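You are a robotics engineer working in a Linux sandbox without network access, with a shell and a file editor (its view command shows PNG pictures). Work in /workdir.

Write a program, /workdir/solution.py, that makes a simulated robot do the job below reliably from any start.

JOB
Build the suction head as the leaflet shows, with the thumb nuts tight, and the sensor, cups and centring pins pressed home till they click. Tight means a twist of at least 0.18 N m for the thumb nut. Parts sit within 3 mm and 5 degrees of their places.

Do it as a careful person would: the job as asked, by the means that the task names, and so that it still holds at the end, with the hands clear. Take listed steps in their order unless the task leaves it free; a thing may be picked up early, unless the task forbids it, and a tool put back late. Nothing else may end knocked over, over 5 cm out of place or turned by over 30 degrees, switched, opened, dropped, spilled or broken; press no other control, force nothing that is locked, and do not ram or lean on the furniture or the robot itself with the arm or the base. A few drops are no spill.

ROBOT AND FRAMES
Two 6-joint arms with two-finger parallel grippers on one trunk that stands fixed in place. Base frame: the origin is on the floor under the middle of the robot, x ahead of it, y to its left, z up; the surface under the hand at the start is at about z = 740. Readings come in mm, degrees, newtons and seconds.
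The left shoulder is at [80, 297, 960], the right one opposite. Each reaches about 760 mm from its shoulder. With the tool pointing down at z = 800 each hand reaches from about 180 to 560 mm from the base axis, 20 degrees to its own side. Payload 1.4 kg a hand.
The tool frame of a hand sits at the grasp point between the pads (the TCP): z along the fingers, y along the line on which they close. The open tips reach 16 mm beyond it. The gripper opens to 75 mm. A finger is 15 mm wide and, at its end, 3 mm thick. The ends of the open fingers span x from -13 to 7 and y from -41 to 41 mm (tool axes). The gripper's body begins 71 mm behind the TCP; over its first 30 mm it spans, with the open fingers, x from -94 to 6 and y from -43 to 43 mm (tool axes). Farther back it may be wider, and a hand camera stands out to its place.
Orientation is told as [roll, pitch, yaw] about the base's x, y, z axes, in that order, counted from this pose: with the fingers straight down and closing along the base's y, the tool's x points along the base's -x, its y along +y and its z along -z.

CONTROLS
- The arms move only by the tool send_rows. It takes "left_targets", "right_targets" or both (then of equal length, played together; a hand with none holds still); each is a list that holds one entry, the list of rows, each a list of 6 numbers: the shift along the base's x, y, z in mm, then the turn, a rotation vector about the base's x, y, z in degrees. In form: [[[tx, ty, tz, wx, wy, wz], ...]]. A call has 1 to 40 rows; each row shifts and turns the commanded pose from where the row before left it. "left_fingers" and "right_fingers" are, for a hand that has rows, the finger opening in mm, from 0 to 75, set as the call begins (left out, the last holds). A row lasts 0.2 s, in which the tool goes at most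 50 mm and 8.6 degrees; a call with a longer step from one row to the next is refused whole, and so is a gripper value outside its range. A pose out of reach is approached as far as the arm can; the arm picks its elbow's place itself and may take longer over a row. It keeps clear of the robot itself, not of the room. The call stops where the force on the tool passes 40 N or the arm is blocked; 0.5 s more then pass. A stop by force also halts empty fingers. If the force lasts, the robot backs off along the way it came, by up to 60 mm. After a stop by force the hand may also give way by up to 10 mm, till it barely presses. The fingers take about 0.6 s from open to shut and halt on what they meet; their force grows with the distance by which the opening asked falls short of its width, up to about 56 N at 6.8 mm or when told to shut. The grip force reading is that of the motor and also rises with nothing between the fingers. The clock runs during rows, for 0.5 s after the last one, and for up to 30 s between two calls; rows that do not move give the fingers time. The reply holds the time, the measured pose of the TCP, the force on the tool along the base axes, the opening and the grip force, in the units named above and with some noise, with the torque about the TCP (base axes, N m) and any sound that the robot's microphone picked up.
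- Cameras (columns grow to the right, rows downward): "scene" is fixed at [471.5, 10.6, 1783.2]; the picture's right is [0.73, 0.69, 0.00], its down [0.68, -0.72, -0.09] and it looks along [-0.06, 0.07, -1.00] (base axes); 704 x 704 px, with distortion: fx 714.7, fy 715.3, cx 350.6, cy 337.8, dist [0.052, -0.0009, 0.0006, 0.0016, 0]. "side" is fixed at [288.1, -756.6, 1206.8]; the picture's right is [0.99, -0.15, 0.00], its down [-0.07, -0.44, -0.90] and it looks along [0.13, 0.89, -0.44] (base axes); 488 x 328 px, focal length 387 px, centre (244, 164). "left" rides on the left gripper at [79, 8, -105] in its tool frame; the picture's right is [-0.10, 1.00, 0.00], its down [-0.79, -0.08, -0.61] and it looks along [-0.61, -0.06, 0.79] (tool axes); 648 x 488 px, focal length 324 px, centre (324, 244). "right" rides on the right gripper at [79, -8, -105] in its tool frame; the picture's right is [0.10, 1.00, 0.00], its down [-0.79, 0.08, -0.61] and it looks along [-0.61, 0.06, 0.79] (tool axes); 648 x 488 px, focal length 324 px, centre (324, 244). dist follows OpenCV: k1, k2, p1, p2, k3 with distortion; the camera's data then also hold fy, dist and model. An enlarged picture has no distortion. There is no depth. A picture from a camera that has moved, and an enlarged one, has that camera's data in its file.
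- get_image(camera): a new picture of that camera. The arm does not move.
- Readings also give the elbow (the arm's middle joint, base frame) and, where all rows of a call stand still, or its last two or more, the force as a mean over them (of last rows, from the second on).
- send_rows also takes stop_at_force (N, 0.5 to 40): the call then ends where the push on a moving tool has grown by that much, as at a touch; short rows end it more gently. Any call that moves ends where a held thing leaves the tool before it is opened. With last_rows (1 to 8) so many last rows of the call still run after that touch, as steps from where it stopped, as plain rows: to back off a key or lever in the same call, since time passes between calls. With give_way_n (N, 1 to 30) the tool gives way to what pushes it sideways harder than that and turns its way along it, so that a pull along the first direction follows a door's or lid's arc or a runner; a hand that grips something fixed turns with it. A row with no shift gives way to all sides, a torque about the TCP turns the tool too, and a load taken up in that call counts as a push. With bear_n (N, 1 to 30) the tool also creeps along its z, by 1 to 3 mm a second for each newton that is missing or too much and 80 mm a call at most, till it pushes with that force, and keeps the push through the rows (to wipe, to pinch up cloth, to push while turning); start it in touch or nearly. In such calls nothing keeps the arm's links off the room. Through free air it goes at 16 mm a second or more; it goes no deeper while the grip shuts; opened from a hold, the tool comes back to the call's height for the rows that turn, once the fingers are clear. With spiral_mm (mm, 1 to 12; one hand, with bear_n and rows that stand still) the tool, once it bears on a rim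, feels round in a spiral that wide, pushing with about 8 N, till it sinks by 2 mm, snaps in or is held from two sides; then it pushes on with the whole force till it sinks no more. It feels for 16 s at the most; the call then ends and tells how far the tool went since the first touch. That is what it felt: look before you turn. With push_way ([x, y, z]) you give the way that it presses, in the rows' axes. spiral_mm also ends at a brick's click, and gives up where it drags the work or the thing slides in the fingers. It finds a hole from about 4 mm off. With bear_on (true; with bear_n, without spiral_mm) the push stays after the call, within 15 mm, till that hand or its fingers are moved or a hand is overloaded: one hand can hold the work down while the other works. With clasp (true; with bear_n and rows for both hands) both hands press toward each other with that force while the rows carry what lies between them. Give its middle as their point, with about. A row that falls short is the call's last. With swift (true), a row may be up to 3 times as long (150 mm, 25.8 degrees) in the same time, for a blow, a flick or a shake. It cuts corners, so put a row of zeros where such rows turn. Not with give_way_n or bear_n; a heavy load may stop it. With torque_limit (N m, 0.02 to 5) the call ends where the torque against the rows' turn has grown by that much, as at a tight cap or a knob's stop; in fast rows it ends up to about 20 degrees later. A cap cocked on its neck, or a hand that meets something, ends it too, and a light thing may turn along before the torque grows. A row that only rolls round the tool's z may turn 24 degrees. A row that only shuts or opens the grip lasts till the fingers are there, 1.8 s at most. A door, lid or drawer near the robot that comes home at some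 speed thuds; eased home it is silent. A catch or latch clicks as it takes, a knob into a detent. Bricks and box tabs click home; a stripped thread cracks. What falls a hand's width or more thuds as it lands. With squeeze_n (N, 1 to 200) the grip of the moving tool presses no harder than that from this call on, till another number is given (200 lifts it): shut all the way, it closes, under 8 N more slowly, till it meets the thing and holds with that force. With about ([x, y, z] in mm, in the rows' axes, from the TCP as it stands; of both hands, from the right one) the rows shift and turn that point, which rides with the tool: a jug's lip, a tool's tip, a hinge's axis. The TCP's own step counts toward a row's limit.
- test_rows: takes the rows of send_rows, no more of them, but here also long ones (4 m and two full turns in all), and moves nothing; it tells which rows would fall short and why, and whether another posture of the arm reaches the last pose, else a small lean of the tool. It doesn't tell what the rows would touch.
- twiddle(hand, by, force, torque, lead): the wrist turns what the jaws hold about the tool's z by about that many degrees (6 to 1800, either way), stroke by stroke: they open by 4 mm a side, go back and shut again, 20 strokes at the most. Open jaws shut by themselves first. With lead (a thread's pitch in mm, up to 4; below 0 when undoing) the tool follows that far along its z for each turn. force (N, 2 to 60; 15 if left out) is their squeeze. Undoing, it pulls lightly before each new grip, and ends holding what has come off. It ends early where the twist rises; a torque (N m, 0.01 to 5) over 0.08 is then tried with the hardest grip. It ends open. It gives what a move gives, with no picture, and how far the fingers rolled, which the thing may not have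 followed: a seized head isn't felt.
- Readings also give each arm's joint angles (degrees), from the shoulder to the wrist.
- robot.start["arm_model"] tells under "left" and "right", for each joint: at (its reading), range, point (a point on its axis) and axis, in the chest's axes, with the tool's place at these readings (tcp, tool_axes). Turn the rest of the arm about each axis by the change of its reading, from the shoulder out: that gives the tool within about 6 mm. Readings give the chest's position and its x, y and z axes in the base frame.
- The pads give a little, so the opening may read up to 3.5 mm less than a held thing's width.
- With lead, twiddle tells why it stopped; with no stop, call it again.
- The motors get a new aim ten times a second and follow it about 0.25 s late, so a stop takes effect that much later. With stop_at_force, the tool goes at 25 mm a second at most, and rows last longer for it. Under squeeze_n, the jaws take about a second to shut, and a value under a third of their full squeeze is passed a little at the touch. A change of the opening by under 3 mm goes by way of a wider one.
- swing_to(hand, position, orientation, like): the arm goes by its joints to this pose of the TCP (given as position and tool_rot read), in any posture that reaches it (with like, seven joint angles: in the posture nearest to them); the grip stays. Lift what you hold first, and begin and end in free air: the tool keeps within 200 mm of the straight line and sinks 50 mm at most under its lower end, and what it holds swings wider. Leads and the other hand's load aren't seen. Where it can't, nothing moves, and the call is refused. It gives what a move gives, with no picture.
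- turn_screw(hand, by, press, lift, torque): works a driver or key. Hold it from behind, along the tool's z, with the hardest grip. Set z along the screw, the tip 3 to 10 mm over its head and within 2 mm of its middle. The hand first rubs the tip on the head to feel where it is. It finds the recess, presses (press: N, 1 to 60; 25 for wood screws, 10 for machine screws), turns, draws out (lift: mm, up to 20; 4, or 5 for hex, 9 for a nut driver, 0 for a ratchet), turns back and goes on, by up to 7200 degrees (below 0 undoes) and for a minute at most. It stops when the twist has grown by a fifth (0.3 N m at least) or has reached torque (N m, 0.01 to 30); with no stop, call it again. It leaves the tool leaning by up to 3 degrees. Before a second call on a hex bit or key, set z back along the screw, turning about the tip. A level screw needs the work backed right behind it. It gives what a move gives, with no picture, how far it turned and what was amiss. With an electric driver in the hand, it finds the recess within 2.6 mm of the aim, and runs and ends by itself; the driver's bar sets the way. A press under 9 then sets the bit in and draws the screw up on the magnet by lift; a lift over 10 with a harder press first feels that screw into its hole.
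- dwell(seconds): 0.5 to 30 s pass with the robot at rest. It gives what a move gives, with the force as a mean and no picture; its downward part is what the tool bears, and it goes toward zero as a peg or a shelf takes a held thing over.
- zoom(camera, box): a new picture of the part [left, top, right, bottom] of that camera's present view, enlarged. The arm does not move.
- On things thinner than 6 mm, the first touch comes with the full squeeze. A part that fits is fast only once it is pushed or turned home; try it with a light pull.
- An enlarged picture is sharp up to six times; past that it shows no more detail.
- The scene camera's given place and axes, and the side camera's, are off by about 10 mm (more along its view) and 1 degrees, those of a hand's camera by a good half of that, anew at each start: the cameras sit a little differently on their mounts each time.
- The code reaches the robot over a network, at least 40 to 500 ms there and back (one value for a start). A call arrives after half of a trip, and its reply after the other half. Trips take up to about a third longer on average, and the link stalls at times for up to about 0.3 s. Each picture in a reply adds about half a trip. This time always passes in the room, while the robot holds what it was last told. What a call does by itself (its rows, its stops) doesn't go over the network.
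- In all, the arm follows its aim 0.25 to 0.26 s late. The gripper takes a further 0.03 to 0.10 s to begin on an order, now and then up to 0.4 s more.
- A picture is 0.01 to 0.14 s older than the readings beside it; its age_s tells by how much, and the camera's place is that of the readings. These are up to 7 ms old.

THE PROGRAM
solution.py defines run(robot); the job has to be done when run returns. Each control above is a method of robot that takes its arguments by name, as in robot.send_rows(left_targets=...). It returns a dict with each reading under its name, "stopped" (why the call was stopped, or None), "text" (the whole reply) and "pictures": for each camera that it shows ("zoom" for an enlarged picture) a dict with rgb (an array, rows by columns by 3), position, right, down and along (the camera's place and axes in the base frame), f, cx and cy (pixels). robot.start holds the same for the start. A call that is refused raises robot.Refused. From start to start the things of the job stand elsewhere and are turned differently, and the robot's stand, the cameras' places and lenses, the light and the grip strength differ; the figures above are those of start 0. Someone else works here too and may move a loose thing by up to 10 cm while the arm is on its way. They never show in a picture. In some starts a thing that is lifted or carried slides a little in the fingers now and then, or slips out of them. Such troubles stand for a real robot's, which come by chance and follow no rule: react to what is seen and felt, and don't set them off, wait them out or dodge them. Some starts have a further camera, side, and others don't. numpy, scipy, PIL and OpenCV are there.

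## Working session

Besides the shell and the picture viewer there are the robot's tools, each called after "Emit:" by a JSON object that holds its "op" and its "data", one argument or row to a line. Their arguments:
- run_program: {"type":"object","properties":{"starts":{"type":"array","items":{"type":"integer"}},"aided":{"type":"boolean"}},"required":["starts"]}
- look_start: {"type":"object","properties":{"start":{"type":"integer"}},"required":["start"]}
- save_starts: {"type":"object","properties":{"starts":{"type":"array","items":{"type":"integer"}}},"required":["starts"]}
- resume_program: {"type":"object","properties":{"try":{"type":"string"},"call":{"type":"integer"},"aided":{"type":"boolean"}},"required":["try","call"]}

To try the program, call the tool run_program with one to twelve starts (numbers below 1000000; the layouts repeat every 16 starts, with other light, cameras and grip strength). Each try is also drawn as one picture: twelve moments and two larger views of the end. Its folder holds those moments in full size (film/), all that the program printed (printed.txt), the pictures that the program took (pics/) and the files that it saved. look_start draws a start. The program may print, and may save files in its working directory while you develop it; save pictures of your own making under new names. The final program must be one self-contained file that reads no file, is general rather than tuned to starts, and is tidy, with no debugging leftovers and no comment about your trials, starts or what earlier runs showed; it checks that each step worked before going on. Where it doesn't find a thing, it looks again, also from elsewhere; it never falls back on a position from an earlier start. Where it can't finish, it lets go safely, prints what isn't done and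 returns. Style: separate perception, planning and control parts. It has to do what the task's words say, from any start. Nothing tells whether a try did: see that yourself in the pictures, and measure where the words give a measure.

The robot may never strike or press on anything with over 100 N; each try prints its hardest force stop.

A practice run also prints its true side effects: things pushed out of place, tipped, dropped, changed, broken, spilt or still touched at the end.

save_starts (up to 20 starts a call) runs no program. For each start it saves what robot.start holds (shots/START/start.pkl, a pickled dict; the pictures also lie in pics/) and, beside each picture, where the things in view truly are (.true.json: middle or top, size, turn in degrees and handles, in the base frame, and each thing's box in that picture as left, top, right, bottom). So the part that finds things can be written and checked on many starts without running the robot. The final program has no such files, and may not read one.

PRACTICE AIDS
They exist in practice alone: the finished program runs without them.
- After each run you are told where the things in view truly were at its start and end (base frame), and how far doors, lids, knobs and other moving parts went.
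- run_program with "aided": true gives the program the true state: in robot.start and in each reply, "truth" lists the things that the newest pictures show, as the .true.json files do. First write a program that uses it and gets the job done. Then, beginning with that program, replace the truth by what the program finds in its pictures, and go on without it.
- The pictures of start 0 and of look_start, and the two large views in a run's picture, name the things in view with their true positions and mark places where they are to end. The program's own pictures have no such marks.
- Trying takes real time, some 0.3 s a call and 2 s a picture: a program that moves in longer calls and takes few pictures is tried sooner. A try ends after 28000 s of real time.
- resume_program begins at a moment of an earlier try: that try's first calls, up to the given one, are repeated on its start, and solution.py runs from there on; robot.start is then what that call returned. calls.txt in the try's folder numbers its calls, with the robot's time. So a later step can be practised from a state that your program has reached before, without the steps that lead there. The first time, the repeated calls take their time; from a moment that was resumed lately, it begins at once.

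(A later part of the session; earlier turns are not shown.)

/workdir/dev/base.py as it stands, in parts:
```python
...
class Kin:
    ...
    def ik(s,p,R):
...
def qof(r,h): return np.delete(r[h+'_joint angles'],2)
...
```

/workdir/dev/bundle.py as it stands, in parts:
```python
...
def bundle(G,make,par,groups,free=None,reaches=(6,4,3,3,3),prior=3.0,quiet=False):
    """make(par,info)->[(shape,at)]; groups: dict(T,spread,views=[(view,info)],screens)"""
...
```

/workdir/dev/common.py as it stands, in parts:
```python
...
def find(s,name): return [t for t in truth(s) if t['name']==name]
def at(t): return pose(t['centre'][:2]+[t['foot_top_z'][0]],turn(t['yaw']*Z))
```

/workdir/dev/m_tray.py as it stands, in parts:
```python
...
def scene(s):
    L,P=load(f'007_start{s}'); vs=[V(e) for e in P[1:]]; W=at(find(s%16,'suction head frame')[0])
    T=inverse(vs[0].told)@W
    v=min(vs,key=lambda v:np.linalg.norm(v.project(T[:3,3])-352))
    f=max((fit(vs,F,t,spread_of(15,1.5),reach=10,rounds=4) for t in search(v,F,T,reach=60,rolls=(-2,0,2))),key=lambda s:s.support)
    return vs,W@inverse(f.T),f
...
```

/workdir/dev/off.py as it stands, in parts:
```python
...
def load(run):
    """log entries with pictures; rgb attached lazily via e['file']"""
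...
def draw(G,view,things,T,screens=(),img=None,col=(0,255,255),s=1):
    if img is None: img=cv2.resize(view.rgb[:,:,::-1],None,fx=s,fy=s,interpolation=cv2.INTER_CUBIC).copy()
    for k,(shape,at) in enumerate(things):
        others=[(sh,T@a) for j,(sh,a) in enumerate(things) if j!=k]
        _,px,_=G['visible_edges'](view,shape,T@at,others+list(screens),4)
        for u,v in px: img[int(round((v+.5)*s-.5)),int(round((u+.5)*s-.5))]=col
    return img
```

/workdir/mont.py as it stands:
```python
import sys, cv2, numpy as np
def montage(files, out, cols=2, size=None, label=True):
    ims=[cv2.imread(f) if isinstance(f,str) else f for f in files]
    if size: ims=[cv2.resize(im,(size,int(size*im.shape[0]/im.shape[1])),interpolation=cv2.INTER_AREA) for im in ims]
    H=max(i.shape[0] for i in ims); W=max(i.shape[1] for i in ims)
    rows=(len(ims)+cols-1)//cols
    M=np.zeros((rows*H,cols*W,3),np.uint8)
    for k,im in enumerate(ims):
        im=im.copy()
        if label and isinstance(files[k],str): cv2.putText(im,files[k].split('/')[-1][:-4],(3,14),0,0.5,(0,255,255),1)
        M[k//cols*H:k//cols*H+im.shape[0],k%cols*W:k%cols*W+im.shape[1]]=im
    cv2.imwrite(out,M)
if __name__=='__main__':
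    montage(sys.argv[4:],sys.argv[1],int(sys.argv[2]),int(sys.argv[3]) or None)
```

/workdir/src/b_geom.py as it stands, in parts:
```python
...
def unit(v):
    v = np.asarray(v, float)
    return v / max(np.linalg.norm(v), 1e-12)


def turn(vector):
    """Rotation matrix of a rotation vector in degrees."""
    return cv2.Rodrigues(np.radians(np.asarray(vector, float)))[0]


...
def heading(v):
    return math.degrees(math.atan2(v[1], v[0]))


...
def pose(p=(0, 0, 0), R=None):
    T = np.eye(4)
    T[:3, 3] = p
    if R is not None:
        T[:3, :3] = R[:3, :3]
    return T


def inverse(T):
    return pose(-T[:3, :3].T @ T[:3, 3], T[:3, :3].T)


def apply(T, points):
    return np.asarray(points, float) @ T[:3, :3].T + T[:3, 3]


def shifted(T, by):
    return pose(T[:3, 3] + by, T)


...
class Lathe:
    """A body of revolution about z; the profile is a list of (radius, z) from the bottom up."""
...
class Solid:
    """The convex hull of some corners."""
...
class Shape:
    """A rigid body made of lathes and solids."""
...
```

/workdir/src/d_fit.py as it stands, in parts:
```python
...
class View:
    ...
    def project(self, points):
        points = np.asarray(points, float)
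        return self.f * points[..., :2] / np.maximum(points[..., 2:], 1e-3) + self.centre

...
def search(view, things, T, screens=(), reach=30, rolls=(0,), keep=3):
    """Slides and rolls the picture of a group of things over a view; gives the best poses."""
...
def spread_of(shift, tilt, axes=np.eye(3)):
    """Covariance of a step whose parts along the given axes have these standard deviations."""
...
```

View /workdir/v/a.png

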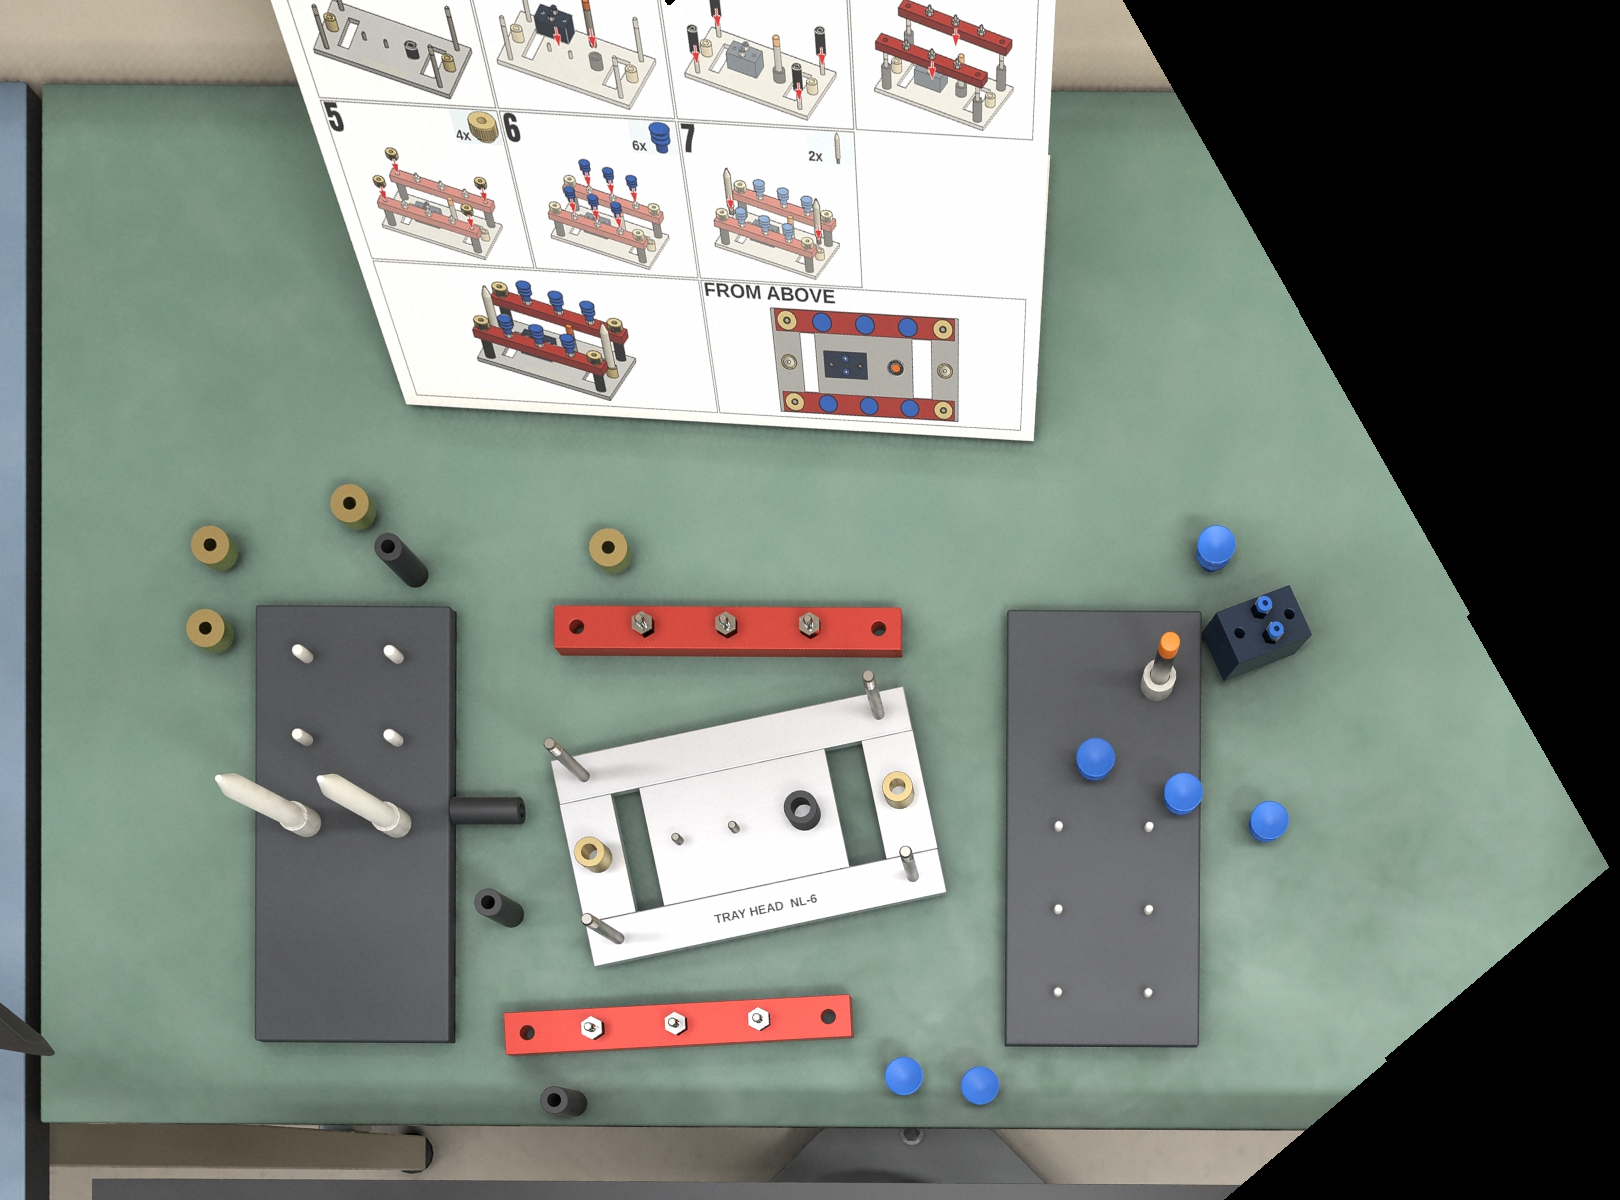

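```bash
cd /workdir/dev; cat > m_tray2.py <<'E'
from m_tray import *
from scipy.optimize import least_squares
def peg(p,x,y): return Lathe([(p['pr'],12),(p['pr'],p['ph']-1),(p['pr']-1,p['ph'])],(x,y,0),smooth=(1,))
def right(p,i=None):
    return [(Shape(box((-p['l'],p['l']),(-p['w'],p['w']),(0,p['h'])),*[peg(p,x,y) for x in(-110,-55,0) for y in(-30,30)],Lathe([(10.7,12),(10.7,p['hh'])],(p['hx'],p['hy'],0)),Lathe([(6,30),(6,80),(6,94)],(p['hx'],p['hy'],0))),np.eye(4))]
def left(p,i=None):
    return [(Shape(box((-145,145),(-65,65),(0,12)),*[peg(p,x,y) for x in(55,110) for y in(-30,30)],*[Lathe([(p['hr'],12),(p['hr'],p['hh']),(p['r'],p['hh']),(p['r'],p['zc']),(p['rt'],p['zt'])],(p['hx'],y*30,0),smooth=(3,)) for y in(-1,1)]),np.eye(4))]
def leaf(p,i=None):
    return [(Shape(Solid([(x,y,z) for y in(-p['w'],p['w']) for x,z in((0,0),(p['d'],p['h']),(p['e'],0))])),np.eye(4))]
PR=dict(l=145,w=65,h=12,pr=3,ph=24,hh=32,hx=95,hy=-35); PL=dict(pr=4,ph=26,hr=10,hh=32,r=8,zc=110,rt=2,zt=130,hx=0); PF=dict(w=205,d=150,h=250,e=300)
gr,gl,gf=[],[],[]; keep={}
for s in(28,19,21,24,29,22):
    vs,C,f=scene(s); B=inverse(C); se=find(s%16,'tray sensor')[0]
    W=pose(se['centre'][:2]+[740],turn((se['yaw']-90)*Z))@pose([-95,35,0]); sp=spread_of([5,5,.3],[.05,.05,2],B)
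    gr.append(dict(T=fit(vs,right(PR),B@W,sp,reach=8).T,spread=sp,views=[(v,0) for v in vs]))
    W=shifted(W,[0,500,0]); W[:3,:3]=np.eye(3); sp=spread_of([30,30,.3],[.05,.05,6],B); v=min(vs,key=lambda v:np.linalg.norm(v.project((B@W)[:3,3])-352))
    f=max((fit(vs,left(PL),B@pose([*(C@t)[:2,3],740],turn(heading((C@t)[:3,0])*Z)),sp,reach=10) for t in search(v,left(PL),B@W,reach=100,rolls=(-6,-3,0,3,6))),key=lambda f:f.support)
    print(s,round(f.support,2),(C@f.T)[:2,3].round(),W[:2,3].round())
    if f.support>.5: gl.append(dict(T=f.T,spread=sp,views=[(v,0) for v in vs]))
    keep[s]=C
bundle(G,right,PR,gr,reaches=(8,6,4,3,3)); PL=bundle(G,left,PL,gl,reaches=(12,10,8,6,4,3,3))
pickle.dump(keep,open('cams.pkl','wb'))
v=min((v for v,_ in gl[0]['views']),key=lambda v:np.linalg.norm(v.project(gl[0]['T'][:3,3])-352))
montage([draw(G,v,left(PL),gl[0]['T']),'/workdir/runs/007_start28/pics/003_scene.png','/workdir/runs/007_start20/pics/003_scene.png'],'/workdir/v/a.png',3)
E
time python3 m_tray2.py
```

```text
28 0.72 [402. 326.] [400. 325.]
19 0.7 [473. 152.] [450. 175.]
21 0.71 [455. 320.] [450. 325.]
24 0.68 [432. 282.] [450. 275.]
29 0.66 [498. 325.] [500. 325.]
22 0.71 [501. 225.] [482. 202.]
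support 0.67 rms 0.58 l=144.90(0.05) w=64.94(0.03) h=11.39(0.26) pr=2.84(0.03) ph=20.77(0.37) hh=31.80(0.32) hx=95.28(0.08) hy=-35.01(0.04)
support 0.81 rms 0.45 pr=4.09(0.03) ph=26.41(0.14) hr=9.58(0.04) hh=31.29(0.16) r=7.57(0.03) zc=107.61(0.32) rt=0.29(0.07) zt=127.77(0.19) hx=0.01(0.04)
real	0m44.411s
user	0m40.271s
sys	0m4.247s
```

View /workdir/v/a.png

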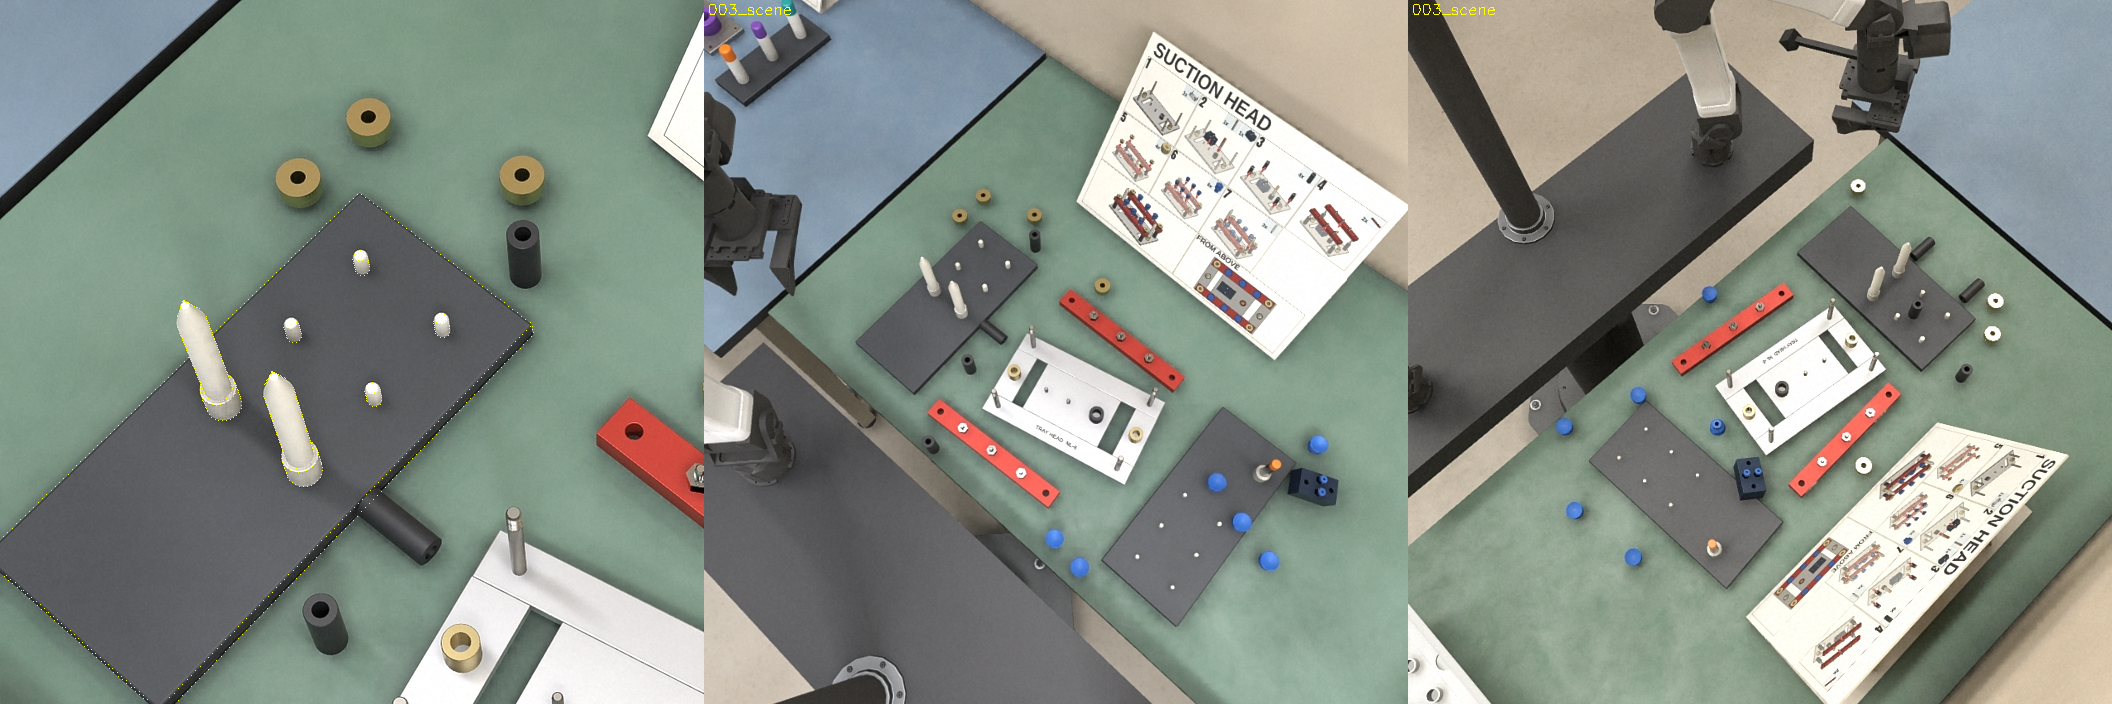

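```bash
cd /workdir/dev; cat > m_col.py <<'E'
from m_tray import *
np.set_printoptions(suppress=True,linewidth=170,precision=2)
cams={}
for s in(17,19,20,21,22,23,24,27,28,29,30,31):
    vs,C,f=scene(s); cams[s]=C
    if s in(28,20):
        L,P=load(f'007_start{s}'); p=P[0]['pic']; 
        if s==28: print(list(p))
        K=np.array([[p['f'],0,p['cx']],[0,p.get('fy',p['f']),p['cy']],[0,0,1]])
        px={28:[(374,202),(570,360),(450,32)],20:[(530,423),(339,617),(660,453)]}[s]
        d=np.c_[cv2.undistortPoints(np.array(px,float)[:,None],K,np.array(p.get('dist',[0]*5),float))[:,0],np.ones(3)]@C[:3,:3].T; o=C[:3,3]
        a,b=[o+r*(740-o[2])/r[2] for r in d[:2]]; e=unit(b-a); c=o+d[2]*((a-o)@e)/(d[2]@e)
        print(a,b,np.linalg.norm(b-a),c-a,np.linalg.norm(c-a))
    def col(P):
        q=apply(inverse(C),P); v=min(vs,key=lambda v:np.linalg.norm(v.project(q)-352)); u=v.project(q).round().astype(int)
        return np.median(v.rgb[u[1]-1:u[1]+2,u[0]-1:u[0]+2].reshape(-1,3),0).astype(int)
    g=lambda n,o,k=0: col(apply(at([t for t in find(s%16,n) if t['tilt']<3 or n=='vacuum block'][k]),o))
    se=find(s%16,'tray sensor')[0]['centre']
    print(s,'tab',g('suction head frame',[72,0,0]),col(np.array([se[0]-60,se[1]-130,740])),'tray',col(np.array([se[0]-120,se[1]+35,752])),'fr',g('suction head frame',[0,25,14]),'rail',g('cup rail',[28,0,15]),'cup',g('suction cup',[0,0,28]),'blk',g('vacuum block',[12,8,36]),'slv',g('spacer sleeve',[6.7,0,45]),'nut',g('thumb nut',[9,0,17]),'sen',g('tray sensor',[0,0,82]))
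pickle.dump(cams,open('cams.pkl','wb'))
E
python3 m_col.py | sed 's/  */ /g;s/\[ /[/g'
```

```text
17 tab [79 90 82] [111 129 114] tray [85 85 87] fr [227 224 223] rail [179 66 56] cup [76 109 177] blk [45 54 70] slv [17 16 15] nut [247 245 241] sen [237 145 87]
19 tab [81 95 87] [119 139 127] tray [81 84 87] fr [210 208 209] rail [223 91 83] cup [81 117 195] blk [39 49 61] slv [61 63 62] nut [253 251 253] sen [240 137 61]
[620.68 268.62 740. ] [629.16 -153.04 740. ] 421.7411218164203 [149.15 3. 265.69] 304.7068472975613
20 tab [89 98 88] [154 169 152] tray [102 100 100] fr [232 227 219] rail [237 92 79] cup [89 125 195] blk [54 66 82] slv [78 75 73] nut [255 255 255] sen [255 188 128]
21 tab [84 96 85] [102 119 102] tray [78 77 77] fr [223 219 209] rail [234 94 80] cup [54 93 166] blk [38 46 57] slv [78 75 71] nut [255 255 243] sen [229 118 37]
22 tab [95 109 102] [131 153 139] tray [93 93 97] fr [214 210 214] rail [230 91 82] cup [85 125 210] blk [51 60 80] slv [73 70 73] nut [246 223 165] sen [255 155 67]
23 tab [43 54 48] [93 115 102] tray [50 51 53] fr [131 130 125] rail [131 44 37] cup [54 90 160] blk [31 41 54] slv [52 53 53] nut [129 115 79] sen [211 112 37]
24 tab [84 97 89] [131 152 138] tray [81 82 85] fr [191 186 186] rail [198 73 67] cup [75 115 197] blk [61 74 97] slv [66 63 65] nut [163 135 85] sen [236 129 52]
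27 tab [88 105 91] [115 136 114] tray [81 82 80] fr [224 221 210] rail [234 94 80] cup [73 114 184] blk [40 48 59] slv [90 88 85] nut [254 255 255] sen [255 149 64]
['position', 'right', 'down', 'along', 'f', 'cx', 'cy', 'fy', 'dist', 'model', 'age_s']
[688.21 291.45 740. ] [661.61 -128.31 740. ] 420.6020270157543 [145.95 -9.25 266.55] 304.0293236355899
28 tab [107 125 115] [147 170 153] tray [112 114 116] fr [243 240 240] rail [255 105 94] cup [100 147 236] blk [45 63 108] slv [95 94 95] nut [173 145 91] sen [254 167 76]
29 tab [66 78 68] [84 97 82] tray [53 52 51] fr [136 126 119] rail [127 39 30] cup [38 69 126] blk [39 45 56] slv [4 3 2] nut [140 112 65] sen [219 111 32]
30 tab [69 85 80] [90 111 101] tray [64 68 73] fr [179 181 186] rail [193 79 71] cup [65 100 172] blk [50 91 171] slv [49 51 53] nut [191 177 129] sen [220 123 48]
31 tab [91 97 87] [144 159 138] tray [99 96 94] fr [243 235 227] rail [186 66 53] cup [97 130 197] blk [80 89 106] slv [135 124 119] nut [150 124 79] sen [255 159 89]
```

```bash
cd /workdir
python3 - <<'E'
import pickle,numpy as np,sys
sys.path.insert(0,'dev')
from common import *
np.set_printoptions(suppress=True,linewidth=170,precision=2)
for s in (0,1,2,7,14):
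    st=pickle.load(open(f'shots/{s}/start.pkl','rb')); print(st['chest position'],st['left_position'],st['right_position'],st['left_joint angles'],st['right_joint angles'])
print([k for k in st]); print(st['arm_model']['right'])
for run in('004_start0','004_start14','004_start15'):
  L,P=load(run)
  for h in('right','left'):
    k=base.Kin(h); E=[e for e in L if h+'_targets' in e['kw']]
    Q=np.array([base.qof(e['r'],h) for e in E]); C=np.array([k.ik(*e['cmd'][h]) for e in E]); S=np.sign(np.diff(Q,axis=0)); big=np.abs(np.diff(Q,axis=0))>3; D=(C-Q)[1:]
    up=np.array([np.median(D[big[:,j]&(S[:,j]>0),j]) for j in range(6)]); dn=np.array([np.median(D[big[:,j]&(S[:,j]<0),j]) for j in range(6)])
    print(run,h,'lag',(up-dn)/2,'mean',(up+dn)/2,'sd',np.array([(D[:,j]-np.where(S[:,j]>0,up[j],dn[j]))[big[:,j]].std() for j in range(6)]))
E
```

```text
[0.0, 0.0, 959.8] [298.0, 256.5, 962.4] [266.1, -63.1, 1012.6] [8.5, 3.0, 0.0, 105.5, 71.4, 89.5, 8.5] [43.6, 16.4, 0.0, 78.2, 85.1, 90.4, 43.3]
[-0.0, -0.0, 959.8] [334.5, 213.5, 991.3] [318.3, -97.7, 963.9] [15.5, 12.2, 0.0, 88.3, 78.9, 90.5, 15.5] [33.6, 19.9, 0.0, 84.7, 75.0, 89.6, 33.4]
[0.0, -0.1, 960.0] [304.7, 133.2, 998.9] [306.5, -131.6, 999.3] [29.8, 13.4, 0.0, 85.3, 81.1, 89.5, 29.5] [29.9, 13.7, 0.0, 84.8, 81.0, 89.6, 29.7]
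[0.0, -0.0, 959.8] [267.5, 454.6, 1003.0] [256.5, -467.9, 961.4] [-31.3, 4.9, 0.0, 94.3, 80.5, 90.5, -31.2] [-34.6, 5.0, 0.0, 103.7, 71.6, 90.6, -34.5]
[-0.1, 0.2, 960.2] [310.5, 245.1, 962.2] [302.0, -390.8, 957.7] [10.8, 5.9, 0.0, 102.4, 71.5, 90.4, 10.7] [-17.3, 6.8, 0.0, 102.6, 71.2, 90.8, -17.1]
['stopped', 'text', 'time_s', 'left_position', 'left_tool_rot', 'left_wrist_force', 'left_ft_torque', 'left_opening', 'left_grip_force', 'left_joint angles', 'left_elbow', 'right_position', 'right_tool_rot', 'right_wrist_force', 'right_ft_torque', 'right_opening', 'right_grip_force', 'right_joint angles', 'right_elbow', 'chest position', 'chest axes', 'pictures', 'arm_model']
{'at': [-17.26, 6.79, 0.0, 102.58, 71.19, 90.77, -17.08], 'range': [[-148.0, 173.0], [-88.0, 118.0], [0.0, 0.0], [2.0, 175.0], [-88.0, 88.0], [2.0, 178.0], [-118.0, 118.0]], 'point': [[60.0, -300.0, -40.9], [79.1, -305.9, 0.0], [79.1, -305.9, 0.0], [108.9, -315.2, 262.1], [348.6, -389.7, 237.5], [385.7, -401.2, 163.1], [347.5, -389.8, 128.2]], 'axis': [[0.0, 0.0, 1.0], [0.2968, 0.9549, 0.0], [0.0, 0.0, 0.0], [0.2968, 0.9549, 0.0], [0.2968, 0.9549, 0.0], [-0.9549, 0.2968, 0.0099], [-0.0134, -0.0099, -0.9999]], 'slides': [False, False, False, False, False, False, False], 'tcp': [301.7, -391.0, -2.2], 'tool_axes': [[-0.9999, 0.0032, 0.0134], [0.0031, 0.9999, -0.0099], [-0.0134, -0.0099, -0.9999]]}
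004_start0 right lag [0.13 0.8  0.73 0.44 0.36 0.4 ] mean [-0.12  0.06 -0.13 -0.08 -0.13 -0.15] sd [0.13 0.34 0.44 0.33 0.17 0.31]
004_start0 left lag [0.33 0.75 0.67 0.29 0.36 0.34] mean [-0.08 -0.07  0.18 -0.16 -0.05 -0.09] sd [0.18 0.49 0.57 0.34 0.2  0.23]
004_start14 right lag [0.22 0.82 0.65 0.52 0.43 0.28] mean [ 0.07  0.07 -0.19 -0.08  0.13  0.01] sd [0.14 0.4  0.48 0.36 0.15 0.16]
004_start14 left lag [0.18 0.7  0.64 0.39 0.29 0.53] mean [-0.21  0.19 -0.15 -0.21 -0.22 -0.02] sd [0.15 0.35 0.53 0.36 0.28 0.22]
004_start15 right lag [0.29 0.77 0.66 0.35 0.39 0.36] mean [ 0.03  0.02  0.03 -0.28  0.1  -0.19] sd [0.18 0.37 0.47 0.32 0.14 0.26]
004_start15 left lag [0.32 0.6  0.47 0.27 0.21 0.43] mean [-0.22 -0.17  0.27 -0.2   0.01 -0.05] sd [ 7.18 18.21 19.98 13.41  1.79  3.5 ]
```

```bash
cd /workdir/dev; cat > m_body.py <<'E'
from common import *
np.set_printoptions(suppress=True,precision=1)
cams=pickle.load(open('cams.pkl','rb')); T=[]
for s in(17,31,20,22):
    L,P=load(f'007_start{s}'); p=P[0]['pic']; im=cv2.imread(P[0]['file']); C=cams[s]; B=inverse(C)
    K=np.array([[p['f'],0,p['cx']],[0,p['fy'],p['cy']],[0,0,1]])
    for z,col in((float(sys.argv[1]),(0,255,255)),(float(sys.argv[2]),(0,0,255))):
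        x0,x1,y=map(float,sys.argv[3:6])
        pts=np.array([[x,yy,z] for x in(x0,x1) for yy in np.arange(-y,y,8)]+[[x,yy,z] for x in np.arange(x0,x1,8) for yy in(-y,y)])
        u=cv2.projectPoints(apply(B,pts),np.zeros(3),np.zeros(3),K,np.array(p['dist']))[0][:,0]
        for a in u: cv2.circle(im,(int(a[0]),int(a[1])),1,col,-1)
    T.append(im)
montage(T,'/workdir/v/a.png',2)
E
python3 m_body.py 860 810 -60 160 400; python3 mont.py 2>/dev/null; cd ..; python3 mont.py v/b.png 3 488 shots/0/pics/000_side.png shots/1/pics/000_side.png shots/3/pics/000_side.png
```

```text
(no output)
```

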